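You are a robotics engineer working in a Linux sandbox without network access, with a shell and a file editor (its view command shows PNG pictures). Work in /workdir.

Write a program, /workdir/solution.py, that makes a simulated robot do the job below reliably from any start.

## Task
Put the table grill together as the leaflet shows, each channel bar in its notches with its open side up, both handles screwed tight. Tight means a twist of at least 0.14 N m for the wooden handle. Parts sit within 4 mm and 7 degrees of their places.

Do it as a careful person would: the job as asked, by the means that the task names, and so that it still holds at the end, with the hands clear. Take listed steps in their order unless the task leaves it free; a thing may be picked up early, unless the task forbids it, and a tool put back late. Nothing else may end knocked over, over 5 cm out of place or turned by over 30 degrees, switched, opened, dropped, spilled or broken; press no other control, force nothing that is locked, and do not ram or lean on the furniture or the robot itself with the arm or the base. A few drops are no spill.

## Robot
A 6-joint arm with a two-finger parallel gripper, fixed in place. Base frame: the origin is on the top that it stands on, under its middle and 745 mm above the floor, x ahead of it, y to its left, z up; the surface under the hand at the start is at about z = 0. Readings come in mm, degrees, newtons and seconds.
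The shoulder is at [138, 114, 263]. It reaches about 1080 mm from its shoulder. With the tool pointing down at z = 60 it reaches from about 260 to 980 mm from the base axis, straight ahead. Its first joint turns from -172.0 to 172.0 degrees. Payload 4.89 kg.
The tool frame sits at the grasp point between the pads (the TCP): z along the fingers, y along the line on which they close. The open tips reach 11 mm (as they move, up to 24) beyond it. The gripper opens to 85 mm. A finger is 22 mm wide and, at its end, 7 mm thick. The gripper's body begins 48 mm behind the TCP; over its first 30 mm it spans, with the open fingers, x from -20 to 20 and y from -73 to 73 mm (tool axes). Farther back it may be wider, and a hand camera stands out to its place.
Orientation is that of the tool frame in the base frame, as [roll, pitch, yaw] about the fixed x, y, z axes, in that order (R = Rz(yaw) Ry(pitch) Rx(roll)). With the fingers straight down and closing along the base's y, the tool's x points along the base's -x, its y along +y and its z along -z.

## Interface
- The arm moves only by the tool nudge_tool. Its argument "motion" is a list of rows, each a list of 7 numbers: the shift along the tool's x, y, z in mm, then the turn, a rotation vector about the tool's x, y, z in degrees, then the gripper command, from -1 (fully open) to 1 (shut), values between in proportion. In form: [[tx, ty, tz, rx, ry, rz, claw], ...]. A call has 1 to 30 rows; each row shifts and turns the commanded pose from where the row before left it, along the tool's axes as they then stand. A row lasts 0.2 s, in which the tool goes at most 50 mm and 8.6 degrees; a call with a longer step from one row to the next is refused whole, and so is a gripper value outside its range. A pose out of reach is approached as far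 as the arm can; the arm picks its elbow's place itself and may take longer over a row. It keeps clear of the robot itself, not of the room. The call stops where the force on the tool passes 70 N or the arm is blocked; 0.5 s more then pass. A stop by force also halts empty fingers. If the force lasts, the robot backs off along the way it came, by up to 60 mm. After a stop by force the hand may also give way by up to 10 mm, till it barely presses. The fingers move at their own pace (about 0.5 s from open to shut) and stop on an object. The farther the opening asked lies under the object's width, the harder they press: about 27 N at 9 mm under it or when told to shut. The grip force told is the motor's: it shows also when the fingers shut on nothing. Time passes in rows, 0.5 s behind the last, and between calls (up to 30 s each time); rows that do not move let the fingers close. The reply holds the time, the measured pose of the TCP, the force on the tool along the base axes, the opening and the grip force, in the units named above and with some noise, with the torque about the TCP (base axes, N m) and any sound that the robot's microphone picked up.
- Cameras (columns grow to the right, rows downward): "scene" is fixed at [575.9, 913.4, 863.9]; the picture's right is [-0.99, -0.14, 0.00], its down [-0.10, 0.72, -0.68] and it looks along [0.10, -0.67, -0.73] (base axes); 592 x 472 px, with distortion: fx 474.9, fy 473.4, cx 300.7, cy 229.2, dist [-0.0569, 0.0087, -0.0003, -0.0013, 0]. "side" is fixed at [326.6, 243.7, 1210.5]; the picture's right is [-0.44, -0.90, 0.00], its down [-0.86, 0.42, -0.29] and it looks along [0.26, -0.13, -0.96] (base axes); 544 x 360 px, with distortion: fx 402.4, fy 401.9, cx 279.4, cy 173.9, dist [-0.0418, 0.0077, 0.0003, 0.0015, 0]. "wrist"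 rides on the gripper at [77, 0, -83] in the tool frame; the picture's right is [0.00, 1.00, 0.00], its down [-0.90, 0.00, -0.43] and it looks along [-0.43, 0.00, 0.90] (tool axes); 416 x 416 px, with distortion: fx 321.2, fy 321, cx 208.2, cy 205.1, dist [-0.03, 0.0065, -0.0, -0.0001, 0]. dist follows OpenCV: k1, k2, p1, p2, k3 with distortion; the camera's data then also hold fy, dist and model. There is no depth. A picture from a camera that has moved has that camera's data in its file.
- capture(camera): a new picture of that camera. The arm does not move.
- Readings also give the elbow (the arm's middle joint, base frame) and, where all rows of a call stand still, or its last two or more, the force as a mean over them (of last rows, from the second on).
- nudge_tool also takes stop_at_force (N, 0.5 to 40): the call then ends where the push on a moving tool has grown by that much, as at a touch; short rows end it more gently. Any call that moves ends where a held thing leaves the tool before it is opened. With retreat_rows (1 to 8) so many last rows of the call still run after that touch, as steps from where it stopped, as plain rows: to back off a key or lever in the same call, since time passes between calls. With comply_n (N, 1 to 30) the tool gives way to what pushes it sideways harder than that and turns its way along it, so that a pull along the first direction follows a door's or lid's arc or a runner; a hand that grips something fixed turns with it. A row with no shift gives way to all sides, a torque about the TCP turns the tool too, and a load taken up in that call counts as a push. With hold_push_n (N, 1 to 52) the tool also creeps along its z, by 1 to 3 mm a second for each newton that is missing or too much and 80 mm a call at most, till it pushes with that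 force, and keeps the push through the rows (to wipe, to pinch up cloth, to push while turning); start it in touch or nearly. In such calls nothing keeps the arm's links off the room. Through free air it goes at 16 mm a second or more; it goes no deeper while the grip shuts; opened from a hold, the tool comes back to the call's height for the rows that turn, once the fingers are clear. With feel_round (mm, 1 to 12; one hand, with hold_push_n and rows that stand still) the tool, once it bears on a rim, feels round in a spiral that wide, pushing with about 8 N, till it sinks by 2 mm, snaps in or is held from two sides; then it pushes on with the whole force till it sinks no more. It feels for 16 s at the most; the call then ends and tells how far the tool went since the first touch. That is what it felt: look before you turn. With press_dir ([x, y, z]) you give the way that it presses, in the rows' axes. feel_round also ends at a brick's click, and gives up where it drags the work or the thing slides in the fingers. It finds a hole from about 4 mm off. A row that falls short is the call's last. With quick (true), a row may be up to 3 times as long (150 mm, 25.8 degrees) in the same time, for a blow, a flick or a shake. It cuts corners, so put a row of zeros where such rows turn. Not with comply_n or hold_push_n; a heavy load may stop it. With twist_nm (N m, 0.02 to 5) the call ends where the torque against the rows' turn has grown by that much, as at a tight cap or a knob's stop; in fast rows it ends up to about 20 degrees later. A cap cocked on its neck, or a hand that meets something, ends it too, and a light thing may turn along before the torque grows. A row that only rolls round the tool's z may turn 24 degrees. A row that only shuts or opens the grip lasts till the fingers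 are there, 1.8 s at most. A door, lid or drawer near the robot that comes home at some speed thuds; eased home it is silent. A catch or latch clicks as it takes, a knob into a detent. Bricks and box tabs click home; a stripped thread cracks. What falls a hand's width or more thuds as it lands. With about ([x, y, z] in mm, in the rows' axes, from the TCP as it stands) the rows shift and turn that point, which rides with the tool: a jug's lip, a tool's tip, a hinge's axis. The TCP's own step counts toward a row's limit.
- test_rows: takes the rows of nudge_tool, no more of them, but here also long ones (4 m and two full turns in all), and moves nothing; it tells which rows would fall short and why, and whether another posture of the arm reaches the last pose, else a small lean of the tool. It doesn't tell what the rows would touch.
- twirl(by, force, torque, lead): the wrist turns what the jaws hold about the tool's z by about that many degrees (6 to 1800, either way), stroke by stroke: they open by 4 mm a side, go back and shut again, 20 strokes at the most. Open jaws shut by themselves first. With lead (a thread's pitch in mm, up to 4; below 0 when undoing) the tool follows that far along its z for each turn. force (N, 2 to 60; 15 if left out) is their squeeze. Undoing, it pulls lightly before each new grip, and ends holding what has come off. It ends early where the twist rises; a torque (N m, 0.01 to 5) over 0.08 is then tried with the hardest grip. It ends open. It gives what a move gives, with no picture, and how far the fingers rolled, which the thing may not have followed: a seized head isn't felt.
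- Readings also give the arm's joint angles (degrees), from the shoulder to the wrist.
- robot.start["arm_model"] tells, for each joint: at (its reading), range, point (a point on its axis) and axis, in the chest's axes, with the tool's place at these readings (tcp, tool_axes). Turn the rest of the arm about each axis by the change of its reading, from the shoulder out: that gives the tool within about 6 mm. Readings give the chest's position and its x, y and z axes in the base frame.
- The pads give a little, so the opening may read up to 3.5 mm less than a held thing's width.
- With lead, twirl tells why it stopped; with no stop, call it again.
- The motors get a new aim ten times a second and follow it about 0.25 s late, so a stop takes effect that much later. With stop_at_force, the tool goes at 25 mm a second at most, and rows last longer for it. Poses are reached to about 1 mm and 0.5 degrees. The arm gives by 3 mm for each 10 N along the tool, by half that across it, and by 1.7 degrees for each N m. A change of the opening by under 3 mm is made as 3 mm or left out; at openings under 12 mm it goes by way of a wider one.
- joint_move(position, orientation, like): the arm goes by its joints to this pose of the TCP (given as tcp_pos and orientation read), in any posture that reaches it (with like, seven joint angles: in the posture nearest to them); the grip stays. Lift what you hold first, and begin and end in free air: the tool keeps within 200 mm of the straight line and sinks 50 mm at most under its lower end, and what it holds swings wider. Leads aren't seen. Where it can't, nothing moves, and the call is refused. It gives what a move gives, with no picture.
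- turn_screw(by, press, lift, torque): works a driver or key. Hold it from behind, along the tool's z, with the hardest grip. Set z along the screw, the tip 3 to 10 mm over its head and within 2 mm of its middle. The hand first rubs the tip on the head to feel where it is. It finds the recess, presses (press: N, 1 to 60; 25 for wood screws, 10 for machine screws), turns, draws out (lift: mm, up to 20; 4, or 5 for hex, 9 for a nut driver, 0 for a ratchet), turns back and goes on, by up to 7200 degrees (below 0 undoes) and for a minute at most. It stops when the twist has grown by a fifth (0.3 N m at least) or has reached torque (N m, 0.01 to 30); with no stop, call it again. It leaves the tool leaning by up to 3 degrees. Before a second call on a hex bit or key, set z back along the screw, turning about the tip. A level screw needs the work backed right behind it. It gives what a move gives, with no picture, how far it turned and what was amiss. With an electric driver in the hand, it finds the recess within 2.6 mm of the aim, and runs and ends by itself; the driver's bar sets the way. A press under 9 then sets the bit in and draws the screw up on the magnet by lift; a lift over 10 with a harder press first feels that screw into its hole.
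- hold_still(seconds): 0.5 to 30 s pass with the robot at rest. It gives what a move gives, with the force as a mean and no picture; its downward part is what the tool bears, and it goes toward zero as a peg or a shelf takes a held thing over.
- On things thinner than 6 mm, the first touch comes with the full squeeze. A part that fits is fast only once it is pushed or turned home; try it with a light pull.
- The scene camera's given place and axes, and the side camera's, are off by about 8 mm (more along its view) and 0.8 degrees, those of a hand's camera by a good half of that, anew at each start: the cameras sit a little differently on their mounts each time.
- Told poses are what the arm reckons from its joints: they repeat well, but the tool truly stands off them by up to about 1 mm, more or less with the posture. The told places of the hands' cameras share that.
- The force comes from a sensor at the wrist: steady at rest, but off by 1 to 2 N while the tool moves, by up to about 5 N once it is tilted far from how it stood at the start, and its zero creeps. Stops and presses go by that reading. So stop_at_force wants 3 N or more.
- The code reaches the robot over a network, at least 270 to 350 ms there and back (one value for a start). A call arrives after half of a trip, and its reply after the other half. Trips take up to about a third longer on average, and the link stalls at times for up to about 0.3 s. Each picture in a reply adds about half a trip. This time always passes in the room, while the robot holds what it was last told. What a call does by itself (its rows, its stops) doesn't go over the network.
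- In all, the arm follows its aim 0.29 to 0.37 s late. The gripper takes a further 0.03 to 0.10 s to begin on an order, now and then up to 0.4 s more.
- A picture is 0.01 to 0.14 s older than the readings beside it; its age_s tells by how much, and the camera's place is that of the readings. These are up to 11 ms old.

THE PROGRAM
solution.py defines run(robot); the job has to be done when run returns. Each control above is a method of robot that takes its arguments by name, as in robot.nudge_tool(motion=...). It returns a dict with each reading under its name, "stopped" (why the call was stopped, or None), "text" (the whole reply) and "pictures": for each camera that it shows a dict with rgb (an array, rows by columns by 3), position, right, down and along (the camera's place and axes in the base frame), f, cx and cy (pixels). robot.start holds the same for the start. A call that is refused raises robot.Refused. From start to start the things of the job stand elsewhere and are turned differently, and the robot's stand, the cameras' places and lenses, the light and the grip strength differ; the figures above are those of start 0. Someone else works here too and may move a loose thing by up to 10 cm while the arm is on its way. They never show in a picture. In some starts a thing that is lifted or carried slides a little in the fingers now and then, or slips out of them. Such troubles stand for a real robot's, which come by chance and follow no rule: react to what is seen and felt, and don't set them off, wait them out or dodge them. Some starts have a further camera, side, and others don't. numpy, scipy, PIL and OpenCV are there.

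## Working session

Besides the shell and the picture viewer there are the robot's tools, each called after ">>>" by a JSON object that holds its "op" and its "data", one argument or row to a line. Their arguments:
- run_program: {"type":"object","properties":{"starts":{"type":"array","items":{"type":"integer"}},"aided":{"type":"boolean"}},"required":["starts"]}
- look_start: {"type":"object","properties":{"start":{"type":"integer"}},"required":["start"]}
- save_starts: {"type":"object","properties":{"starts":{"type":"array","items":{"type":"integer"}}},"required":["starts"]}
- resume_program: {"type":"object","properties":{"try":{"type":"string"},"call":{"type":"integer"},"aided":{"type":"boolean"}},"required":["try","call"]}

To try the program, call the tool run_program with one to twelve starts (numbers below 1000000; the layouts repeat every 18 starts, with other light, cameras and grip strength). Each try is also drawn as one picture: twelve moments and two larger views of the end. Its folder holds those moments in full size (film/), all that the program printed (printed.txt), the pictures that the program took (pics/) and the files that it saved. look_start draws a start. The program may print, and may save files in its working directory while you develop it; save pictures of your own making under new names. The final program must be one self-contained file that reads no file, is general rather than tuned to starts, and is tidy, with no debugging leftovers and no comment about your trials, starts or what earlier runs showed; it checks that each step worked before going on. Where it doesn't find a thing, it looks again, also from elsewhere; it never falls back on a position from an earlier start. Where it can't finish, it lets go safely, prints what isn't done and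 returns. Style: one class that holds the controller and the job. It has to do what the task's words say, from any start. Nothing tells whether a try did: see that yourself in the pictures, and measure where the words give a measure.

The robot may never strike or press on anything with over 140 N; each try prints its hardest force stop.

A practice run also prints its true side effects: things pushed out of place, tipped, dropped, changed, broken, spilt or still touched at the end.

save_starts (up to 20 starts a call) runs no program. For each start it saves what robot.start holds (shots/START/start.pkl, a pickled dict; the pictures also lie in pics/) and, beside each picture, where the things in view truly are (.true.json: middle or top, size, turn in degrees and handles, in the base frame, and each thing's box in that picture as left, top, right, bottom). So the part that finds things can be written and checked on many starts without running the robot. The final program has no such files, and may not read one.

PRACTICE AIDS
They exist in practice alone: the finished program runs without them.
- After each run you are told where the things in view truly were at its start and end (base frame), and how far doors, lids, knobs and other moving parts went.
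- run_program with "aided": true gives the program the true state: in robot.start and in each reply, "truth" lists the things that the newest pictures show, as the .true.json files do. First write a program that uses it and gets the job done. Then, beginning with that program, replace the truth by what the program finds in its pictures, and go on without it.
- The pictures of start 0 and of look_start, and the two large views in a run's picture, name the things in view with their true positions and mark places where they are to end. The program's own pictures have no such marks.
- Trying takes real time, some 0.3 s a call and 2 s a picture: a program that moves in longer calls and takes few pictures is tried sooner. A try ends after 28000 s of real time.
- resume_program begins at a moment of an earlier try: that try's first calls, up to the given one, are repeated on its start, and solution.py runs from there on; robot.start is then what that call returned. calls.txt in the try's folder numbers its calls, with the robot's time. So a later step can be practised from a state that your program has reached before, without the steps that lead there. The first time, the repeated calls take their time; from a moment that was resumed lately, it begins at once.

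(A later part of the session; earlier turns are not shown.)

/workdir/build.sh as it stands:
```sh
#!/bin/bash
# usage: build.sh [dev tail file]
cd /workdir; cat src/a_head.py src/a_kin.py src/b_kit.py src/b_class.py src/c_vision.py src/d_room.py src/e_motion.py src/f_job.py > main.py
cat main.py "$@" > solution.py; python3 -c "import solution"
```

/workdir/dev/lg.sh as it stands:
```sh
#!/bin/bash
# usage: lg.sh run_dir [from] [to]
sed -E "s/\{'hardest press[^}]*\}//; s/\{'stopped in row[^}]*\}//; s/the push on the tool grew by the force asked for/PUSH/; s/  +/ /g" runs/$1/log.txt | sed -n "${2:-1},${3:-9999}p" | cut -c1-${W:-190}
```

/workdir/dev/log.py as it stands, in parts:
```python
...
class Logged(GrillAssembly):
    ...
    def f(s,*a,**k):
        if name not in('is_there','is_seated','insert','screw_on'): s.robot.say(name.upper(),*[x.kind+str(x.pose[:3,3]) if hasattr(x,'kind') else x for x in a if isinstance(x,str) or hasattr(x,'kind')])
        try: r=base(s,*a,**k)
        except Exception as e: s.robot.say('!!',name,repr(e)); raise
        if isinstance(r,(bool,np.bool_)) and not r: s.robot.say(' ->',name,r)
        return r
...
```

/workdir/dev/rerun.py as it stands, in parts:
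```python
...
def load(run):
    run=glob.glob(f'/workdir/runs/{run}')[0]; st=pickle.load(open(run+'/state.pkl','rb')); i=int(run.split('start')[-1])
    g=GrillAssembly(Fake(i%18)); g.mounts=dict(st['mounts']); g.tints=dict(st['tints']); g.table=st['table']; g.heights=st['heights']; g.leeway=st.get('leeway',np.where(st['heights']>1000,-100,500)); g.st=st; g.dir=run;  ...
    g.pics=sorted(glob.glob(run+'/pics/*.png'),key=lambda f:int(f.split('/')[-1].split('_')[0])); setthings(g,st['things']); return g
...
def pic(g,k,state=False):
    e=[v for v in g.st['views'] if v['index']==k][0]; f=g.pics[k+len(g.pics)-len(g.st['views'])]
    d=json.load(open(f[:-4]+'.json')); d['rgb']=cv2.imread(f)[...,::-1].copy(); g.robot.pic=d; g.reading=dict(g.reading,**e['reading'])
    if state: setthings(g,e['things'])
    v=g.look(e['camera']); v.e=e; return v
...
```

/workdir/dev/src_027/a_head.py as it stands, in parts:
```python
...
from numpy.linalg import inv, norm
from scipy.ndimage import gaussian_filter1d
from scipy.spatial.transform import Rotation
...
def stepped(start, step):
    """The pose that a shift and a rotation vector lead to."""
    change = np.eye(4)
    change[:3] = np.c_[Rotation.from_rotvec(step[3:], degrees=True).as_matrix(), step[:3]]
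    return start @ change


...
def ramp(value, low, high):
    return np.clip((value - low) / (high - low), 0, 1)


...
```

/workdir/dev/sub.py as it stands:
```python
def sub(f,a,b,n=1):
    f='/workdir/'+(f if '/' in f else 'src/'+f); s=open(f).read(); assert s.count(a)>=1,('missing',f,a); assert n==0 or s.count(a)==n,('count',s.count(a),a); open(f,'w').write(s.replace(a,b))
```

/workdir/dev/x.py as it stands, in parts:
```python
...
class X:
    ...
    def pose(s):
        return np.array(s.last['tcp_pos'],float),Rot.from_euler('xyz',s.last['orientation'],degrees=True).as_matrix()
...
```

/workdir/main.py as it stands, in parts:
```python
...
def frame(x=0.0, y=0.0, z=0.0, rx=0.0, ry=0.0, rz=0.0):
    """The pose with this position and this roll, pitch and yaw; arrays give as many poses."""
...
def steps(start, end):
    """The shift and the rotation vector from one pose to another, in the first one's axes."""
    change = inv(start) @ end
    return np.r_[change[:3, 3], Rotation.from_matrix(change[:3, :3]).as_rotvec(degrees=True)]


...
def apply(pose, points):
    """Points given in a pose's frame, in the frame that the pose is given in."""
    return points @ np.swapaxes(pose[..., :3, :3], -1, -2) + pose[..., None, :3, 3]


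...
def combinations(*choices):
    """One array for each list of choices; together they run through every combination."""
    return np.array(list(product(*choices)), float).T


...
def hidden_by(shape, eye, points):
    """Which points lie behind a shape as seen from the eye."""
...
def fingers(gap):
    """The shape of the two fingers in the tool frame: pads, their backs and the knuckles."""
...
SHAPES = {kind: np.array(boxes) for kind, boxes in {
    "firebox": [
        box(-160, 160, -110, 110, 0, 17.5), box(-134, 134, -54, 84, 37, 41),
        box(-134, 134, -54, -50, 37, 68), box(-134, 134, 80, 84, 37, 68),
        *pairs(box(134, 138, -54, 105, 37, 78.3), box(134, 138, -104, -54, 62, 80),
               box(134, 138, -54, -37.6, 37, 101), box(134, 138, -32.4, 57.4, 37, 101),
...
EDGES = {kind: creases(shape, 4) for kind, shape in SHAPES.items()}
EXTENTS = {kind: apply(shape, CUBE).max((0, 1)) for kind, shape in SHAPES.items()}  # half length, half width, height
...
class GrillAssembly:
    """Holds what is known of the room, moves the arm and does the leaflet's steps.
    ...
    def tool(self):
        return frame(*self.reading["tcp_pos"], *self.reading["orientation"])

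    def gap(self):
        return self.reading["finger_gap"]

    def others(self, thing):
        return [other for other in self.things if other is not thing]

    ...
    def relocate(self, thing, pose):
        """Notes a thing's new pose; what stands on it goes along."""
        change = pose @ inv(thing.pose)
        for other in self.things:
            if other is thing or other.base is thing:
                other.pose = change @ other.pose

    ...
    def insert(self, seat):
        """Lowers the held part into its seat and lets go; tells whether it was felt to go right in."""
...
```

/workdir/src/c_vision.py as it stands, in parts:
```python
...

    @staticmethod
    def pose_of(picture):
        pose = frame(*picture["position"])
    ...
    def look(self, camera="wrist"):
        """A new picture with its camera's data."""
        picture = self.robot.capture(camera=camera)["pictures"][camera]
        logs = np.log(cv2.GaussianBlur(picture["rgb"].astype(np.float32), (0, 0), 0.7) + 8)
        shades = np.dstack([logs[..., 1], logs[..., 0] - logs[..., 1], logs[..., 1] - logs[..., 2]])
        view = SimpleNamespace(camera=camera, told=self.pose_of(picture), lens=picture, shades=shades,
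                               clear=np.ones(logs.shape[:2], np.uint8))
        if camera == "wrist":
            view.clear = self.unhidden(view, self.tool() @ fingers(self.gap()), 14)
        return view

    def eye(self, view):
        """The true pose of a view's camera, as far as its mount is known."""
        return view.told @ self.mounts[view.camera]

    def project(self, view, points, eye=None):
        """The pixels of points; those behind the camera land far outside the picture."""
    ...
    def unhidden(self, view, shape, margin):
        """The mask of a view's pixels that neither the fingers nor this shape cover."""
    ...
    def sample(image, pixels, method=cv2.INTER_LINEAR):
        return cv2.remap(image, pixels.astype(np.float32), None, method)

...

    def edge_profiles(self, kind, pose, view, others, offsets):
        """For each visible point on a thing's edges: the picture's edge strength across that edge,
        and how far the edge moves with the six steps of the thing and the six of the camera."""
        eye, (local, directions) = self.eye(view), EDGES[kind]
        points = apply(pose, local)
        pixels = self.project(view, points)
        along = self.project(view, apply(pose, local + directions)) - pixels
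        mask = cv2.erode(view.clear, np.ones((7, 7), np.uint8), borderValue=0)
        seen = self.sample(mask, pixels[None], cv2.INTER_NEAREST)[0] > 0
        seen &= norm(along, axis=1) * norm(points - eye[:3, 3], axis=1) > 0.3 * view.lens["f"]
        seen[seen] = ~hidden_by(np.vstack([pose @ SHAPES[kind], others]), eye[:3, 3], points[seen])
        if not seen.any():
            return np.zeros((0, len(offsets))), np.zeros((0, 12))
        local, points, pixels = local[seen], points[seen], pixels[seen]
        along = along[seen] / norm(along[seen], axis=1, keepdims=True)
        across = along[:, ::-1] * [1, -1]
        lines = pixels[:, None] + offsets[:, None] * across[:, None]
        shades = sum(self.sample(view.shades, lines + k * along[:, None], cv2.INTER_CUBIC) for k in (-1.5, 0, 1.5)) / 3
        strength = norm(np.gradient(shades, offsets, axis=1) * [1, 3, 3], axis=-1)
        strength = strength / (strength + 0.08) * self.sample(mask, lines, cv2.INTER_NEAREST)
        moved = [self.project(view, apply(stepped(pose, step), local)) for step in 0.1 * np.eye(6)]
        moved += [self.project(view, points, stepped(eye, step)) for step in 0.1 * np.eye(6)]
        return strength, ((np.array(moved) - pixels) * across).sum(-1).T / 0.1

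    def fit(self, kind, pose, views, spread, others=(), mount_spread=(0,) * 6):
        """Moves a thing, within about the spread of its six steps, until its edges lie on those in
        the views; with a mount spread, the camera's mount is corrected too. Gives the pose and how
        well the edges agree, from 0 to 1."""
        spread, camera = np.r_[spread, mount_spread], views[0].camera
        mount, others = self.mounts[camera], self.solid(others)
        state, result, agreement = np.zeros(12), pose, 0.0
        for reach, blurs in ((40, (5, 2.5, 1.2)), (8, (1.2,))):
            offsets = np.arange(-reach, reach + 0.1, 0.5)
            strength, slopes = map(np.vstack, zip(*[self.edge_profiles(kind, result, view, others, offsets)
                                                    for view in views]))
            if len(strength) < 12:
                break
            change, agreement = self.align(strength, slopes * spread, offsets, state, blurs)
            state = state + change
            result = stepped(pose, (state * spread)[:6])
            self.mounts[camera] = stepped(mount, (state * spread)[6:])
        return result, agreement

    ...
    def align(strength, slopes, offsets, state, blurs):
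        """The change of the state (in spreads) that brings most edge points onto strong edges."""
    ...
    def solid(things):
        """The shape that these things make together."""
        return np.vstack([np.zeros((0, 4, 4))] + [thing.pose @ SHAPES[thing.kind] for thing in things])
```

View /workdir/v/m.png

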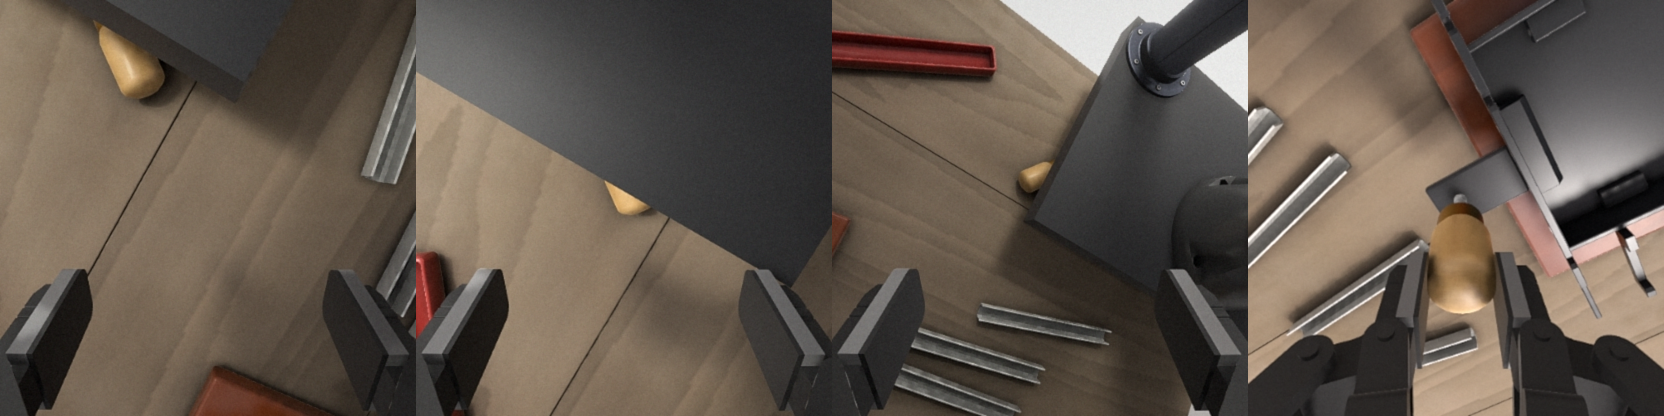

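```bash
cd /workdir && python3 dev/ins.py 027_start61 | cut -c1-330 | head -22; python3 dev/ins.py 027_start68 | cut -c1-300 | sed -n '8,24p'
```

```text
== 027_start61
p-1 TAKE_ST
p16 upright !! advance ('no free way for the arm')
p17 TAKE_ST
p33 upright low [-0.2, -0.2, 0.6]
p35 upright low [-0.5, -0.5, -0.1]
p37 upright | held [-1.0, 0.5, 3.5] -15.3 t0 fb [0.4, 0.6] FR:none low [0.8, 0.4, 7.0]
p42 upright low [-0.4, 0.6, 0.8]
p44 upright !! advance ('it slipped out of the fingers')
p46 TAKE_ST
p62 upright low [-0.9, -0.1, 0.2]
p64 upright | held [0.4, -0.1, 0.6] -86.1 t0 fb [0.3, 0.6] low [-0.3, -0.1, 4.1]
p69 pan | held [0.4, -0.3, -0.2] -0.6 t0 fb [0.2, 0.3] low [-0.6, -0.0, -0.4]
p74 gutter | held [-0.4, -0.1, 0.6] -0.5 t1 fb [0.2, 0.3] low [-0.1, 0.1, 0.6]
p79 rail | held [-0.6, -0.5, 0.3] 0.1 t0 fb [-0.1, -10.7] FR:sank low [-1.8, -1.5, 22.7] | held [-0.7, -0.5, -0.5] 0.0 t0 fb [-0.1, -10.7] FR:sank FR:sank FR:none low [3.2, 1.8, 1.6] -> is_seated False
p85 rail | held [-1.2, 0.4, -4.5] 0.0 t4 fb [-0.2, -15.8] FR:sank FR:sank low [2.3, -2.8, -1.9] -> is_seated False
p89 rail | held [-0.9, -0.4, -3.7] 0.5 t3 fb [0.9, -15.9] FR:sank FR:sank low [2.8, -0.0, 10.1] | held [-1.2, -0.7, -5.4] 0.1 t0 fb [-0.1, -15.9] FR:sank FR:none low [-4.6, 5.1, 1.5]
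p94 rail | held [-1.0, -0.2, 0.7] -0.3 t1 fb [0.1, -13.6] FR:sank FR:sank low [-1.5, -6.1, 9.6] | held [-0.3, 0.2, 1.2] 0.2 t1 fb [0.1, -13.6] FR:none low [-0.5, -2.5, 18.8] | held [-0.4, -0.2, 1.0] 0.2 t1 fb [1.1, -13.7] FR:sank low [-1.0, -1.9, 19.1] | held [-1.1, 0.0, 5.8] 0.1 t1 fb [1.1, -13.7] FR:sank low [-0.9, -2.8, 23.3]
p100 TAKE_ST
p116 rail | held [4.2, -0.6, 0.8] -0.3 t1 fb [2.1, -2.1] FR:sank FR:sank low [-0.9, -3.3, 9.8] | held [3.9, -0.1, 1.1] -0.1 t2 fb [2.1, -2.1] FR:sank low [-0.2, 0.0, 0.1]
p122 shield | held [-0.1, -0.8, 0.7] -0.3 t2 fb [-1.5, -3.8] FR:sank FR:sank low [2.1, -4.3, -0.3] -> is_seated False
p127 shield | held [-3.1, 0.2, -0.5] -0.5 t0 fb [1.2, -2.7] FR:sank FR:sank low [5.6, 2.7, 8.6] | held [-2.0, -0.3, -0.9] 0.4 t3 fb [1.2, -2.7] FR:sank FR:none low [3.8, 0.5, 7.7] | held [-2.6, -0.2, -1.3] -0.5 t4 fb [1.2, -2.7] FR:sank FR:sank low [1.2, -1.4, -2.1]
p37 gutter | held [-0.1, -0.3, -0.6] 0.1 t0 fb [0.3, 0.4] low [0.4, -0.0, 0.5]
p42 rail !! advance ('something holds it down')
p44 TAKE_ST
p60 rail | held [-0.7, 0.9, -0.9] 0.3 t1 fb [0.3, 0.2] low [0.2, -0.1, -0.3]
p65 rail | held [-0.2, 0.7, -0.2] 0.0 t0 fb [0.4, 0.2] low [-0.6, -0.4, 0.2]
p70 shield | held [-1.0, -0.5, -0.2] -0.4 t0 fb [0.6, 0.4] low [-0.4, -0.8, -0.4]
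p75 bar | held [1.0, -0.6, 2.3] -0.3 t2 fb [0.3, 0.4] low [0.5, -0.3, 2.8]
p80 bar | held [-0.4, -1.3, -0.4] -0.6 t4 fb [0.4, 0.4] low [-0.2, 0.4, -0.0]
p85 bar | held [0.2, -0.1, -0.2] 0.5 t3 fb [0.3, 0.3] low [-0.8, -0.1, -0.0]
p90 bar | held [-0.7, -0.2, -0.3] -0.0 t3 fb [0.5, 0.4] low [0.7, 0.1, 0.0]
p95 bar | held [-0.7, -0.5, 1.5] 0.3 t3 fb [0.4, 0.4] low [0.1, 0.3, 2.1]
p100 bar | held [-0.7, 0.6, 0.1] -0.4 t3 fb [0.5, 0.6] low [0.1, 0.1, 0.2]
p105 bar !! advance ('it slipped out of the fingers')
p107 TAKE_ST
p123 bar | held [-1.1, -0.8, 0.4] 0.3 t2 fb [1.3, 0.6] low [1.6, -0.6, 16.9] | held [-0.4, -0.8, 0.0] 0.3 t2 fb [1.3, 0.6] low [0.8, -0.2, 16.9] | held [-0.6, -1.1, 0.3] -0.1 t2 fb [1.3, 0.6] low [1.4, 0.1, 16.9] | held [-1.1, -0.3, 1.8] 0.3 t4 fb [1.3, 0.6] low [1.1, -0.9, 18.3] !! advance ('it doe
p129 TAKE_ST
p145 bar | held [-0.9, -0.9, 0.2] 0.5 t3 fb [0.7, 0.6] low [1.2, -0.9, 16.7] | held [-0.8, -0.8, 0.1] -0.5 t3 fb [0.7, 0.6] low [0.7, 0.4, 17.0] | held [-0.9, -0.4, 0.1] 0.2 t3 fb [0.7, 0.6] low [1.6, -0.5, 16.8] | held [-0.3, -0.9, -0.3] 0.2 t3 fb [0.7, 0.6] low [1.4, 1.0, 16.8] !! advance ('it doe
```

```bash
cd /workdir && grep -n "fit firebox" runs/027_start61/log.txt | sed -E 's/  +/ /g' | cut -c1-140 | sed -n '9,24p'; ./build.sh dev/log.py; cat > dev/pp.py <<'EOF'
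import cv2,glob,numpy as np,pickle,sys
def P(run,k):
    fs=sorted(glob.glob(f'/workdir/runs/{run}/pics/*.png'),key=lambda f:int(f.split('/')[-1].split('_')[0]))
    n=len(pickle.load(open(f'/workdir/runs/{run}/state.pkl','rb'))['views']); return cv2.resize(cv2.imread(fs[k+len(fs)-n]),(416,416))
ims=[P(a.split(':')[0],int(k)) for a in sys.argv[1:] for k in a.split(':')[1].split(',')]
ims+=[0*ims[0]]*(-len(ims)%4 if len(ims)>4 else 0)
cv2.imwrite('/workdir/v/m.png',np.vstack([np.hstack(ims[i:i+4]) for i in range(0,len(ims),4)]))
EOF
python3 dev/pp.py 027_start61:78,79 027_start68:119,120
```

```text
660:[859 806s p62] fit firebox 5 q=0.57 moved [ 0. 0. 0. 0. 0. -0.] ERR [ 0.3 0.6 -0.5] 0.3 tilt 0
697:[903 893s p67] fit firebox 1 q=0.45 moved [-0.2 -0.1 -0.4 0. 0. 0.1] ERR [ 0.2 0.6 -0.9] 0.4 tilt 0
703:[918 1003s p69] fit firebox 2 q=0.53 moved [-0.1 -0.4 0. 0. 0. 0. ] ERR [ 0.2 0.3 -0.5] 0.3 tilt 0
712:[936 1036s p72] fit firebox 1 q=0.77 moved [-0. -0.4 0. 0. 0. 0. ] ERR [ 0.2 -0.2 -0.5] 0.3 tilt 0
716:[950 1061s p74] fit firebox 2 q=0.52 moved [-0. 0. 0. 0. 0. -0.] ERR [ 0.2 0.3 -0.5] 0.3 tilt 0
726:[967 1086s p77] fit firebox 1 q=0.63 moved [ 0.8 -0.1 0.1 0. 0. 0. ] ERR [ 1. 0.1 -0.4] 0.3 tilt 0
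730:[981 1111s p79] fit firebox 2 q=0.44 moved [ -0.3 -11. 0. 0. 0. 0. ] ERR [ -0.1 -10.7 -0.5] 0.3 tilt 0
740:[999 1138s p82] fit firebox 1 q=0.54 moved [-0.4 -6.6 -0.6 0. 0. 0.1] ERR [ -0.6 -17.4 -1.1] 0.4 tilt 0
746:[1008 1160s p83] fit firebox 1 q=0.52 moved [-1.5 -6.7 -0.7 0. 0. 0.1] ERR [ -1.6 -17.4 -1.2] 0.4 tilt 0
754:[1025 1222s p85] fit firebox 2 q=0.46 moved [-0. -5.1 0. 0. 0. 0.1] ERR [ -0.2 -15.8 -0.5] 0.4 tilt 0
763:[1039 1244s p87] fit firebox 1 q=0.53 moved [-1.2 -2.2 0.1 0. 0. -0. ] ERR [ -1.4 -18. -0.4] 0.3 tilt 0
770:[1055 1290s p89] fit firebox 2 q=0.46 moved [ 0.1 -0.1 0. 0. 0. 0. ] ERR [ 0.9 -15.9 -0.5] 0.4 tilt 0
779:[1069 1311s p91] fit firebox 1 q=0.51 moved [-0.5 -2.4 0.5 0. 0. 0. ] ERR [ 0.4 -18.3 0. ] 0.4 tilt 0
786:[1079 1342s p92] fit firebox 1 q=0.49 moved [-0.4 -2.2 0.2 0. 0. -0.1] ERR [ -0.5 -18.1 -0.3] 0.3 tilt 0
793:[1095 1390s p94] fit firebox 2 q=0.44 moved [ 0.2 2.2 0. 0. 0. -0.2] ERR [ 0.1 -13.6 -0.5] 0.2 tilt 0
803:[1118 1422s p97] fit firebox 1 q=0.45 moved [-1. -5.6 0.7 0. 0. -0.1] ERR [ -0.8 -19.3 0.2] 0.1 tilt 0
```

View /workdir/v/m.png

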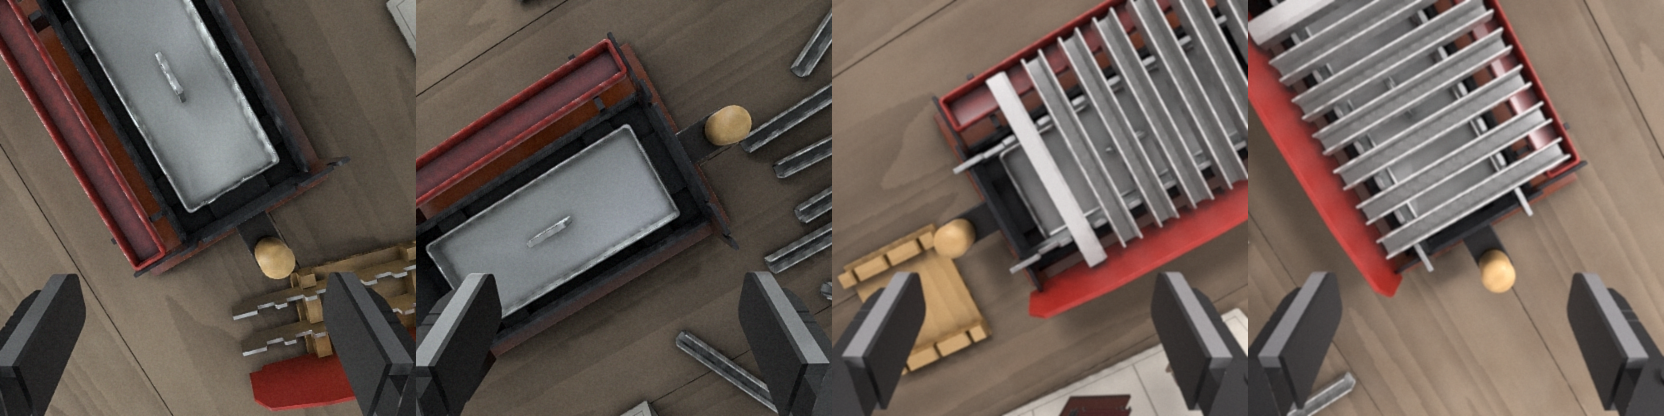

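```bash
cd /workdir && cat > dev/t15.py <<'EOF'
from rerun import *
g=load('027_start61'); V=[pic(g,78,True),pic(g,79,True)]; fb=g.firebox
offs=np.arange(-40,40.1,.5)
S,L=map(np.vstack,zip(*[g.edge_profiles('firebox',fb.pose,v,g.solid(g.others(fb)),offs) for v in V]))
print(S.shape)
for blur in(5,2.5,1.2):
    soft=gaussian_filter1d(S,2*blur,axis=1)-.5*gaussian_filter1d(S,6*blur,axis=1)
    print(blur,[int(soft[np.arange(len(S)),np.clip(np.rint(2*(L[:,1]*d+40)).astype(int),0,160)].sum()) for d in range(-18,9,1)])
for d in (-16,-11,0):
    p,q=g.fit('firebox',fb.pose@frame(y=d),V,[.01]*6,g.others(fb)); print(d,round(q,3))
EOF
cd dev; python3 t15.py; cat slips.py | head -20
```

```text
(1297, 161)
5 [302, 305, 307, 310, 313, 317, 321, 325, 328, 332, 336, 341, 344, 348, 351, 354, 356, 359, 361, 362, 363, 363, 363, 362, 362, 361, 359]
2.5 [297, 298, 300, 302, 303, 307, 310, 313, 317, 321, 325, 329, 332, 336, 340, 343, 346, 348, 350, 351, 351, 351, 350, 349, 348, 347, 346]
1.2 [296, 296, 298, 300, 301, 305, 308, 311, 314, 318, 322, 325, 327, 330, 332, 336, 340, 344, 345, 345, 344, 343, 342, 342, 342, 341, 340]
-16 0.317
-11 0.337
0 0.361
import sys,re,glob,pickle,numpy as np
K={'pan':'ember pan','gutter':'grease gutter','rail':'notched rail','shield':'wind shield','bar':'channel bar','handle':'wooden handle','upright':'wooden handle'}
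for d in sorted(x for a in sys.argv[1:] for x in glob.glob(f'/workdir/runs/{a}*')):
    L=open(d+'/log.txt').read().split('\n'); st=pickle.load(open(d+'/state.pkl','rb')); V={v['index']:v for v in st['views']}; n=0
    for i,l in enumerate(L):
        if 'PICK' in l: pk=l; n+=1
        if 'nudge_tool' in l and ('slid' in l.lower() or 'left' in l or 'slip' in l or 'heard' in l) and 'feel_round' not in l and 'shut' not in l:
            kind=re.search(r'PICK (\w+)',pk)[1]; pos=np.array([float(x) for x in re.findall(r'-?\d+\.\d*',pk.split('PICK')[1])][:2]); p=int(re.search(r' p(\d+)\]',l)[1])
            bef=[t for k in V if k<=p and k>p-25 for t in V[k]['truth'] or [] if t['name']==K[kind]]
            new=[t for k in V if p<k<p+14 for t in V[k]['truth'] or [] if t['name']==K[kind] and not any(np.linalg.norm(np.subtract(t['centre'],b['centre']))<1.5 and t['tilt']==b['tilt'] for b in bef)]
            tcp=re.search(r'\[(-?\d+\.\d+), (-?\d+\.\d+), (-?\d+\.\d+)\] F',l)
            print(d.split('/')[-1],f'pick#{n}',kind,pos,'tcp',tcp.groups(),'dt',int(l.split()[1][:-1])-int(pk.split()[1][:-1]),'->',[(t['centre'],t['tilt']) for t in new[:1]])
```

```bash
cd /workdir/dev && sed -i 's/^g=load(.027_start61.); /g=load("027_start61"); g.mounts=dict(pic(g,78).e["mounts"]); /' t15.py && cat >> t15.py <<'EOF'
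p,q=g.fit('firebox',fb.pose,V,[2,2,0,0,0,.7],g.others(fb)); print(steps(fb.pose,p),q)
ims=[]
for P in (fb.pose,p):
  for v in V:
    im=cv2.resize((255*(v.lens['rgb'][...,::-1]/255)**.6).astype(np.uint8),None,fx=1,fy=1); pts=apply(P,EDGES['firebox'][0]); pts=pts[~hidden_by(np.vstack([P@SHAPES['firebox'],g.solid(g.others(fb))]),g.eye(v)[:3,3],pts)]
    for x,y in g.project(v,pts): cv2.circle(im,(int(round(x)),int(round(y))),0,(0,255,0))
    ims.append(im)
cv2.imwrite('/workdir/v/m.png',np.hstack(ims))
EOF
python3 t15.py; python3 slips.py 01 020 021 027 | sed -E 's/  +/ /g; s/[\x27]//g' | awk '{print}' | cut -c1-130 | grep -v "^$" | awk '{print $1,$3,$(NF-5),$(NF-4),$(NF-3),$(NF-2),$(NF-1),$NF}' | tail -70
```

```text
(1237, 161)
5 [394, 395, 393, 390, 385, 380, 375, 370, 366, 363, 362, 362, 363, 366, 369, 372, 375, 376, 375, 374, 371, 367, 362, 357, 352, 347, 343]
2.5 [406, 406, 402, 396, 387, 378, 368, 357, 347, 339, 336, 338, 344, 354, 365, 379, 392, 399, 402, 397, 387, 373, 360, 347, 338, 332, 330]
1.2 [406, 413, 409, 391, 380, 384, 387, 376, 356, 339, 334, 340, 351, 361, 366, 378, 402, 428, 433, 414, 389, 374, 363, 348, 332, 331, 341]
-16 0.385
-11 0.398
0 0.517
[ -0.32 -10.97   0.     0.     0.     0.01] 0.43560167617525786Traceback (most recent call last):
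  File "/workdir/dev/slips.py", line 4, in <module>
    L=open(d+'/log.txt').read().split('\n'); st=pickle.load(open(d+'/state.pkl','rb')); V={v['index']:v for v in st['views']}; n=0
      ~~~~^^^^^^^^^^^^^^
FileNotFoundError: [Errno 2] No such file or directory: '/workdir/runs/010_start1/log.txt'
```

View /workdir/v/m.png

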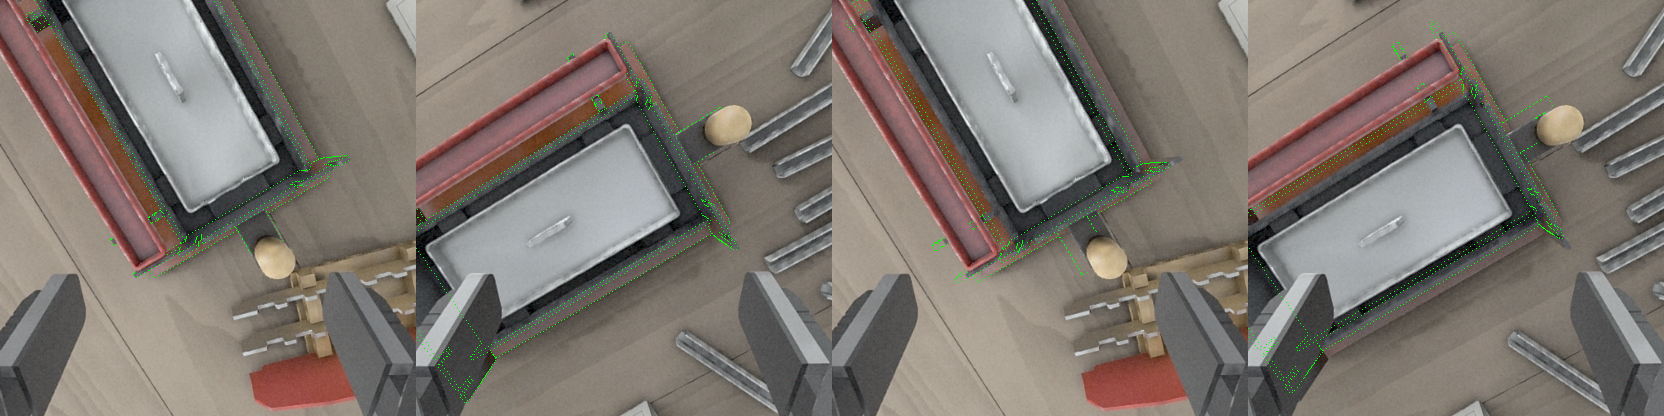

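```bash
cd /workdir && cat > /tmp/e4.py <<'EOF'
import sys; sys.path.insert(0,'/workdir/dev')
from sub import sub
sub('c_vision.py','''        for reach, blurs in ((40, (5, 2.5, 1.2)), (8, (1.2,))):
''','''        for reach, searches in ((40, [(5, 2.5, 1.2), (1.2,)]), (8, [(1.2,)])):
''')
sub('c_vision.py','''            change, agreement = self.align(strength, slopes * spread, offsets, state, blurs)
''','''            change, agreement = max((self.align(strength, slopes * spread, offsets, state, blurs) for blurs in searches),
                                    key=lambda found: found[1])
''')
EOF
cp main.py dev/old_main.py; python3 /tmp/e4.py; ./build.sh
cat > dev/t16.py <<'EOF'
from rerun import *
import re, old_main
def one(run):
    g=load(run); out=[]; R=np.random.default_rng(0)
    L=open(g.dir+'/log.txt').read().split('\n')
    ks=[(int(re.search(r'p(\d+)\]',l)[1])) for l in L if 'fit firebox 2' in l][:17]
    if run=='027_start61': ks=ks[:5]
    for k in ks:
        g.mounts=dict(pic(g,k).e['mounts']); V=[pic(g,k-1,True),pic(g,k,True)]; fb=g.firebox
        T=[t for v in V for t in v.e['truth'] or [] if t['name']=='table grill firebox']
        if not T: continue
        P=fb.pose@frame(*R.normal(0,1.5,2),rz=R.normal(0,.3)); row=[]
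        for f in (old_main.GrillAssembly.fit,GrillAssembly.fit):
            p,q=f(g,'firebox',P,V,[2,2,0,0,0,.7],g.others(fb)); row+=[norm(p[:2,3]-T[0]['centre'][:2]),q]
        out.append((run,k,*row))
    return out
if __name__=='__main__':
    from multiprocessing import Pool
    runs=[r.split('/')[-1] for p in ('020','021','027') for r in sorted(glob.glob(f'/workdir/runs/{p}_*'))]
    with Pool(2) as p: R=sum(p.map(one,runs,1),[])
    A=np.array([r[2:] for r in R]); print(len(A)); print(np.percentile(A,[0,1,50,95,99,100],axis=0).T.round(2))
    for r in R:
        if max(r[2],r[4])>2.2: print(r[:2],np.round(r[2:],2))
EOF
cd dev; OMP_NUM_THREADS=1 timeout 500 python3 t16.py; sed -i 's/^    L=open/    if not glob.glob(d+"\/state.pkl"): continue\n    L=open/' slips.py; python3 slips.py 015 016 017 018 019 020 021 027 > /tmp/slips.txt; wc -l /tmp/slips.txt; sed -E "s/[']//g; s/ \[[^]]*\] tcp//; s/\([^,]*, [^,]*, ([0-9]+)\.[0-9]\)/z\1/; s/\[\(\[[^,]*, [^,]*, /z/; s/\]//g; s/\)//g; s/_start/:/; s/pick//" /tmp/slips.txt | paste - - - | cut -c1-200
```

```text
354
[[ 0.05  0.11  0.69  1.65  1.85 15.75]
 [ 0.42  0.44  0.52  0.59  0.6   0.62]
 [ 0.05  0.1   0.69  1.65  1.86 15.8 ]
 [ 0.42  0.44  0.52  0.59  0.6   0.62]]
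('027_start61', 85) [15.75  0.46 15.8   0.46]
54 /tmp/slips.txt
017:1 #6 bar z49 dt 12 -> [	018:10 #4 upright z85 dt 18 -> [	018:12 #15 bar z78 dt 17 -> z8.0, 0
018:12 #17 bar z201 dt 18 -> z8.0, 0	018:12 #18 bar z203 dt 18 -> z8.0, 180	018:8 #6 pan z79 dt 17 -> [
018:8 #22 bar z214 dt 20 -> z8.0, 0	018:8 #24 bar z214 dt 26 -> z8.0, 0	019:1 #6 pan z94 dt 14 -> z21.0, 0
019:1 #20 bar z162 dt 23 -> z10.0, 45	019:14 #3 upright z188 dt 26 -> z14.0, 91	019:14 #15 bar z231 dt 21 -> z9.0, 90
019:17 #1 bar z33 dt 20 -> z8.0, 0	019:17 #2 bar z110 dt 38 -> z8.0, 0	019:7 #16 bar z58 dt 15 -> [
019:7 #20 bar z61 dt 13 -> z8.0, 0	020:13 #2 rail z215 dt 22 -> [	020:18 #3 shield z241 dt 22 -> [
020:2 #2 rail z158 dt 22 -> [	020:2 #3 shield z274 dt 25 -> z49.0, 0	020:5 #2 rail z142 dt 27 -> [
020:5 #3 shield z274 dt 22 -> z25.0, 92	020:6 #3 shield z247 dt 25 -> [	021:1 #3 handle z80 dt 29 -> z14.0, 91
021:12 #9 rail z77 dt 16 -> [	021:12 #14 bar z55 dt 13 -> [	021:14 #2 handle z135 dt 21 -> z14.0, 91
021:14 #7 upright z193 dt 21 -> [	021:14 #10 gutter z71 dt 17 -> [	021:14 #19 bar z223 dt 24 -> z9.0, 90
021:17 #1 bar z69 dt 42 -> z8.0, 0	021:17 #15 bar z249 dt 26 -> [	021:8 #4 upright z190 dt 27 -> z14.0, 91
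021:8 #6 upright z141 dt 21 -> z27.0, 0	021:8 #19 bar z62 dt 14 -> z9.0, 90	021:8 #20 bar z231 dt 20 -> z9.0, 90
021:8 #28 bar z68 dt 18 -> z9.0, 90	021:8 #29 bar z47 dt 31 -> z8.0, 0	027:61 #6 upright z116 dt 21 -> z14.0, 91
027:61 #21 bar z174 dt 33 -> z110.0, 28	027:61 #27 bar z75 dt 120 -> z8.0, 0	027:62 #1 handle z92 dt 21 -> z14.0, 91
027:62 #4 upright z194 dt 24 -> z14.0, 91	027:62 #7 handle z103 dt 29 -> z14.0, 91	027:62 #22 bar z282 dt 23 -> z8.0, 0
027:62 #23 bar z53 dt 16 -> [	027:65 #11 bar z242 dt 18 -> [	027:68 #18 bar z204 dt 27 -> z105.0, 90
027:68 #25 bar z308 dt 31 -> z8.0, 0	027:68 #30 bar z59 dt 22 -> [	027:68 #37 bar z287 dt 27 -> z8.0, 0
027:69 #5 handle z92 dt 23 -> z14.0, 91	027:69 #15 bar z138 dt 17 -> z8.0, 0	027:69 #19 bar z253 dt 27 -> z8.0, 0
```

```bash
cd /workdir && cat > /tmp/e5.py <<'EOF'
import sys; sys.path.insert(0,'/workdir/dev')
from sub import sub
sub('c_vision.py','''    @staticmethod
    def solid(things):''','''    def resting_poses(self):
        """Gives, for one direction after the other, the poses in which a bar could rest on the grill."""
        points = apply(inv(self.firebox.pose), np.vstack([apply(thing.pose, EDGES[thing.kind][0]) for thing in self.things]))
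        relief = np.zeros((400, 400), np.float32)

        def cells(places):
            return tuple(np.moveaxis(np.clip(np.rint(places[..., :2] / 2).astype(int) + 200, 0, 399), -1, 0))

        np.maximum.at(relief, cells(points), points[:, 2])
        relief = cv2.dilate(relief, cv2.getStructuringElement(cv2.MORPH_ELLIPSE, (7, 7)))
        places, axis = frame(*combinations(range(-240, 241, 20), range(-240, 241, 2))), np.arange(-80, 81, 10)
        slopes = np.arange(-0.5, 0.51, 0.02)
        for yaw in np.arange(0, 180, 1.5):
            level = frame(rz=yaw) @ places
            level = level[(abs(level[:, :2, 3]) < EXTENTS["firebox"][:2] + 30).all(1)]
            heights = (relief[cells(apply(level, np.outer(axis, (1, 0, 0))))][:, None] - np.outer(slopes, axis)).max(-1)
            yield self.firebox.pose @ level @ frame(z=heights.min(1), ry=-np.degrees(np.arctan(slopes[heights.argmin(1)])))

    def locate_stray(self, views):
        """The likeliest pose of a bar that has fallen onto the grill, as (score, pose): in every view its
        top has an edge on either side and none in between."""
        fields = []
        for view in views:
            down, right = np.gradient(view.shades[..., 0])
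            field = (right + 1j * down) ** 2 / ((np.hypot(right, down) + 0.05) * (np.hypot(right, down) + 1e-6)) * view.clear
            fields.append(cv2.GaussianBlur(np.dstack([field.real, field.imag]).astype(np.float32), (0, 0), 1))
        marks = combinations(np.linspace(-80, 80, 9), (-8, 8, 0), (16,)).T
        found = []
        for poses in self.resting_poses():
            scores, points = [], apply(poses, marks)
            for view, field in zip(views, fields):
                pixels = self.project(view, points)
                along = (pixels[:, -1] - pixels[:, 2]) @ [1, 1j]
                edges = -((self.sample(field, pixels) @ [1, -1j]) * (along / abs(along))[:, None] ** 2)
                edges = edges.reshape(-1, 9, 3)
                scores.append((edges[..., :2].real.mean(-1) - 0.7 * abs(edges[..., 2])).mean(-1))
            scores = np.mean(scores, axis=0)
            found.append((float(scores.max()), poses[scores.argmax()]))
        return max(found, key=lambda one: one[0])

    @staticmethod
    def solid(things):''')
EOF
python3 /tmp/e5.py; ./build.sh
cat > dev/t17.py <<'EOF'
from rerun import *
import re
def cal(run):
    L=open(f'/workdir/runs/{run}/log.txt').read().split('\n'); return sorted({int(re.search(r'p(\d+)\]',l)[1]) for l in L if 'fit firebox 5' in l})
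def one(a):
    run,k=a; g=load(run); nxt=[v for v in g.st['views'] if v['index']==k+1]; g.mounts=dict((nxt[0] if nxt else g.st)['mounts']); V=[pic(g,j,True) for j in range(k-4,k+1)]
    if nxt: g.relocate(g.firebox,[t for t in nxt[0]['things'] if t['kind']=='firebox'][0]['pose'])
    g.things=[t for t in g.things if t is g.firebox or t.base is g.firebox]
    t0=time.time(); s,P=g.locate_stray(V); p,q=g.fit('bar',P,V,[10,1.5,2,0,1.5,1],g.things); F=inv(g.firebox.pose)
    T=[t for v in V for t in v.e['truth'] or [] if t['name']=='channel bar' and t['centre'][2]>12]
    T=[t for t in T if all(norm(apply(u.pose,np.array([[0,0,8.]]))[0]-t['centre'])>6 for u in g.things if u.kind=='bar')]
    mid=apply(p,np.array([[0,0,8.]]))[0]
    return f"{run} p{k} n{len(g.things)} score {s:.2f} q {q:.2f} at {steps(g.firebox.pose,p)[:3].round()} "+(f"ERR {(p[:3,:3].T@(mid-T[0]['centre'])).round(1)} tilt {T[0]['tilt']}" if T else 'none')+f" {time.time()-t0:.0f}s"
if __name__=='__main__':
    from multiprocessing import Pool
    A=[(r,k) for r in('027_start68',) for k in cal(r)[1:5]]+[(r,k) for r in('027_start62','027_start65','027_start69','021_start8','021_start14') for k in cal(r)[-2:]]
    with Pool(2) as p:
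        for r in p.imap(one,A): print(r,flush=True)
EOF
cd dev; python3 t15.py | tail -1; OMP_NUM_THREADS=1 timeout 500 python3 t17.py
```

```text
[-0.36 -0.14  0.    0.    0.   -0.01] 0.5137748116154843
027_start68 p60 n5 score 0.36 q 0.31 at [ 2. 82. 67.] none 7s
027_start68 p123 n14 score 0.50 q 0.31 at [81.  1. 98.] ERR [ 0.3 -1.   1.5] tilt 90 7s
027_start68 p145 n14 score 0.49 q 0.30 at [81.  1. 99.] ERR [ 0.3 -0.3  1.8] tilt 90 7s
027_start68 p167 n14 score 0.51 q 0.32 at [80.  2. 95.] ERR [-0.3 -0.4 -1.9] tilt 90 7s
027_start62 p182 n15 score 0.25 q 0.40 at [ 17.  -4. 110.] none 6s
027_start62 p200 n15 score 0.15 q 0.62 at [-17.  -2.  96.] none 7s
027_start65 p16 n1 score 0.22 q 0.49 at [ 65. 103.   3.] none 7s
027_start65 p78 n9 score 0.26 q 0.46 at [-20. -70.  84.] none 7s
027_start69 p121 n10 score 0.41 q 0.48 at [ 12. -70.  87.] none 7s
027_start69 p154 n13 score 0.17 q 0.33 at [ -2. -80.  80.] none 7s
```

```bash
cd /workdir && cat > /tmp/e6.py <<'EOF'
import sys,re; sys.path.insert(0,'/workdir/dev')
from sub import sub
sub('c_vision.py','''    def edge_profiles(self, kind, pose, view, others, offsets):
        """For each visible point on a thing's edges: the picture's edge strength across that edge,
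        and how far the edge moves with the six steps of the thing and the six of the camera."""
        eye, (local, directions) = self.eye(view), EDGES[kind]
        points = apply(pose, local)
        pixels = self.project(view, points)
        along = self.project(view, apply(pose, local + directions)) - pixels
        mask = cv2.erode(view.clear, np.ones((7, 7), np.uint8), borderValue=0)
        seen = self.sample(mask, pixels[None], cv2.INTER_NEAREST)[0] > 0
        seen &= norm(along, axis=1) * norm(points - eye[:3, 3], axis=1) > 0.3 * view.lens["f"]
        seen[seen] = ~hidden_by(np.vstack([pose @ SHAPES[kind], others]), eye[:3, 3], points[seen])
        if not seen.any():
            return np.zeros((0, len(offsets))), np.zeros((0, 12))
        local, points, pixels = local[seen], points[seen], pixels[seen]
        along = along[seen] / norm(along[seen], axis=1, keepdims=True)
        across = along[:, ::-1] * [1, -1]
''','''    def visible_edges(self, kind, pose, view, others):
        """The points on a thing's edges that a view shows, their pixels, and the edges' directions there."""
        eye, (local, directions) = self.eye(view)[:3, 3], EDGES[kind]
        points = apply(pose, local)
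        pixels = self.project(view, points)
        along = self.project(view, apply(pose, local + directions)) - pixels
        seen = self.sample(view.inner, pixels[None], cv2.INTER_NEAREST)[0] > 0
        seen &= norm(along, axis=1) * norm(points - eye, axis=1) > 0.3 * view.lens["f"]
        seen[seen] = ~hidden_by(np.vstack([pose @ SHAPES[kind], others]), eye, points[seen])
        return local[seen], pixels[seen], along[seen] / norm(along[seen], axis=1, keepdims=True)

    def edge_profiles(self, kind, pose, view, others, offsets):
        """For each visible point on a thing's edges: the picture's edge strength across that edge,
        and how far the edge moves with the six steps of the thing and the six of the camera."""
        local, pixels, along = self.visible_edges(kind, pose, view, others)
        if not len(local):
            return np.zeros((0, len(offsets))), np.zeros((0, 12))
        across = along[:, ::-1] * [1, -1]
''')
sub('c_vision.py','''self.sample(mask, lines, cv2.INTER_NEAREST)''','''self.sample(view.inner, lines, cv2.INTER_NEAREST)''')
sub('c_vision.py','''        moved += [self.project(view, points, stepped(eye, step)) for step in 0.1 * np.eye(6)]''','''        moved += [self.project(view, apply(pose, local), stepped(self.eye(view), step)) for step in 0.1 * np.eye(6)]''')
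sub('c_vision.py','''            view.clear = self.unhidden(view, self.tool() @ fingers(self.gap()), 14)
''','''            view.clear = self.unhidden(view, self.tool() @ fingers(self.gap()), 14)
        view.inner = cv2.erode(view.clear, np.ones((7, 7), np.uint8), borderValue=0)
''')
s=open('/workdir/src/c_vision.py').read()
a=s.index('    def locate_stray'); b=s.index('    @staticmethod\n    def solid')
s=s[:a]+'''    def strange_edges(self, view):
        """The edges in a view that no known thing accounts for. Each pixel holds a vector as long as its
        edge is strong, at twice the edge's angle."""
        down, right = np.gradient(view.shades[..., 0])
        steepness, known = np.hypot(right, down) + 1e-6, np.zeros(down.shape, complex)
        edges = (down - 1j * right) ** 2 / steepness ** 2
        for thing in self.things:
            _, pixels, along = self.visible_edges(thing.kind, thing.pose, view, self.solid(self.others(thing)))
            known[tuple(pixels.round().astype(int).T[::-1])] = (along @ [1, 1j]) ** 2
        edges *= ramp((edges.conj() * gaussian_filter(known, 2)).real, 0.02, 0) * steepness / (steepness + 0.05)
        return cv2.GaussianBlur(np.dstack([edges.real, edges.imag]).astype(np.float32) * view.clear[..., None], (0, 0), 1)

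    def locate_stray(self, views):
        """The likeliest pose of a bar that has fallen onto the grill, as (score, pose): its top has
        an edge on either side and none in between."""
        fields, found = [self.strange_edges(view) for view in views], []
        marks = combinations((-8, 8, 0), np.linspace(-80, 80, 9), (16,))[[1, 0, 2]].T
        for poses in self.resting_poses():
            scores = 0
            for view, field in zip(views, fields):
                pixels = self.project(view, apply(poses, marks))
                along = (pixels[:, -1:] - pixels[:, -9:-8]) @ [1, 1j]
                edges = self.sample(field, pixels) @ [1, -1j] * (along / abs(along)) ** 2
                scores += (edges[:, :-9].real.mean(1) - 0.7 * abs(edges[:, -9:]).mean(1)) / len(views)
            found.append((float(scores.max()), poses[scores.argmax()]))
        return max(found, key=lambda one: one[0])

'''+s[b:]
open('/workdir/src/c_vision.py','w').write(s)
sub('a_head.py','import gaussian_filter1d','import gaussian_filter, gaussian_filter1d')
EOF
python3 /tmp/e6.py; ./build.sh; cd dev;  OMP_NUM_THREADS=1 timeout 500 python3 t17.py
```

```text
027_start68 p60 n5 score 0.20 q 0.39 at [   2. -112.   14.] none 8s
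027_start68 p123 n14 score 0.50 q 0.31 at [81.  1. 98.] ERR [ 0.3 -1.   1.5] tilt 90 9s
027_start68 p145 n14 score 0.49 q 0.30 at [81.  1. 99.] ERR [ 0.3 -0.3  1.8] tilt 90 9s
027_start68 p167 n14 score 0.49 q 0.32 at [80.  2. 95.] ERR [-0.3 -0.4 -1.9] tilt 90 9s
027_start62 p182 n15 score 0.10 q 0.36 at [ -31. -103.   70.] none 9s
027_start62 p200 n15 score 0.09 q 0.49 at [  7. 102.  15.] none 9s
027_start65 p16 n1 score 0.09 q 0.00 at [23. 95.  0.] none 8s
027_start65 p78 n9 score 0.14 q 0.25 at [ -21. -107.    0.] none 8s
027_start69 p121 n10 score 0.23 q 0.53 at [ -22. -102.   20.] none 8s
027_start69 p154 n13 score 0.11 q 0.33 at [ 45. -83.  81.] none 8s
```

```bash
cd /workdir && show(){ n=$(grep -n "$2" runs/$1/log.txt | head -1 | cut -d: -f1); echo "== $1 $2"; W=210 dev/lg.sh $1 $((n-$3)) $((n+$4)); }; show 027_start68 "holds it down" 6 4; show 027_start69 "70 N\|ARM PRESS\|passed" 5 2; show 027_start61 "no free way" 3 0;  show 027_start61 "steps farther" 4 0; grep -c test_rows runs/027_start61/log.txt
```

```text
== 027_start68 holds it down
[281 700s p43] fit rail 1 q=0.46 moved [-0.5 -0.5 -0.1 0.1 0.1 0. ] ERR [-0.9 0.2 -0.6] -0.2 tilt 0
[285 700s p43] plan rail 2 cost 1.5 x 0 z 46 tilt 0 mis [3. 0. 0.] open 16 q [-75. 16. 147. 162. 92. 19.] [-36. 22. 118. 140. 90. -36.] 0.9s
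[285 700s p43] PICK rail[ 264.1 -289. 8.4]
[290 711s p44] fit rail 1 q=0.48 moved [ 1.3 0. 0. 0. -0. -0. ] ERR [ 0.3 0.2 -0.5] -0.2 tilt 0
[292 717s p44] shut 4.0 25.7 [-1.6, 0.2, 0.4]
[293 718s p44] nudge_tool ['stop_at_force=10'] row 1: PUSH [266.4, -288.9, 54.7] F [0.1, 0.8, 5.4] [-0.05, -0.01, 0.0] gap 4.0 
[293 718s p44] !! pick RuntimeError('something holds it down')
[293 718s p44] !! advance RuntimeError('something holds it down')
[293 718s p44] FREE_HAND
[294 719s p44] nudge_tool ['stop_at_force=12'] row 2: PUSH [266.4, -289.0, 54.7] F [-0.3, 0.2, 2.1] [-0.02, -0.02, 0.0] gap 4.0 
[297 726s p44] TAKE_STOCK
== 027_start69 70 N\|ARM PRESS\|passed
[90 155s p18] ADVANCE upright
[90 155s p18] FIND handle[ 386.9 -120.1 0. ]
[97 164s p19] locate handle [0.97] ERR [ 1.6 -1.8 0. ] 0.8 tilt 91
[103 164s p19] plan handle 240 cost 1.0 x -12 z 30 tilt -30 mis [ 0. -0. -0.] open 40 q [ -65. 22. 149. 153. 65. -127.] [-16. 48. 93. 82. 104. -8.] 0.5s
[103 164s p19] PICK handle[ 386.4 -120.6 0. ]
[110 182s p20] nudge_tool ['stop_at_force=6'] row 7: the force on the tool passed its limit at 70 N (the readings are from after the stop) [379.5, -130.0, 63.4] F [-0.2, 0.6, 0.9] [-0.18, 0.02, -0.03] gap 40.3 
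[110 182s p20] !! pick RuntimeError('the fingers met something')
[110 182s p20] !! advance RuntimeError('the fingers met something')
== 027_start61 no free way
[330 183s p17] test_rows would fall short: row 30 (row 30: the arm would meet the robot's body; short by 36.0 mm and 0.0 degrees; no clear posture reaches the last pose from here; it do
[331 183s p17] test_rows would fall short: row 30 (row 30: the arm would meet the robot's body; short by 35.0 mm and 0.0 degrees; no clear posture reaches the last pose from here; it do
[332 183s p17] test_rows would fall short: row 30 (row 30: the arm would meet the robot's body; short by 33.0 mm and 0.0 degrees; no clear posture reaches the last pose from here; it do
[332 183s p17] !! pick RuntimeError('no free way for the arm')
== 027_start61 steps farther
[2247 3382s p281] FREE_HAND
[2248 3385s p281] PUT_DOWN
[2252 3392s p281] nudge_tool [] [85.9, -296.3, 250.0] F [1.5, -0.8, -0.3] [0.11, 0.21, 0.07] gap 16.8 {'out of reach, approached as far as the arm can': "row 1 (row 1: the arm would meet the robot's body; short
[2252 3392s p281] !! put_down RuntimeError('the arm did not arrive: out of reach')
[2253 3400s p281] !! free_hand Refused('row 1 steps farther than a row can; nothing moved')
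550
```

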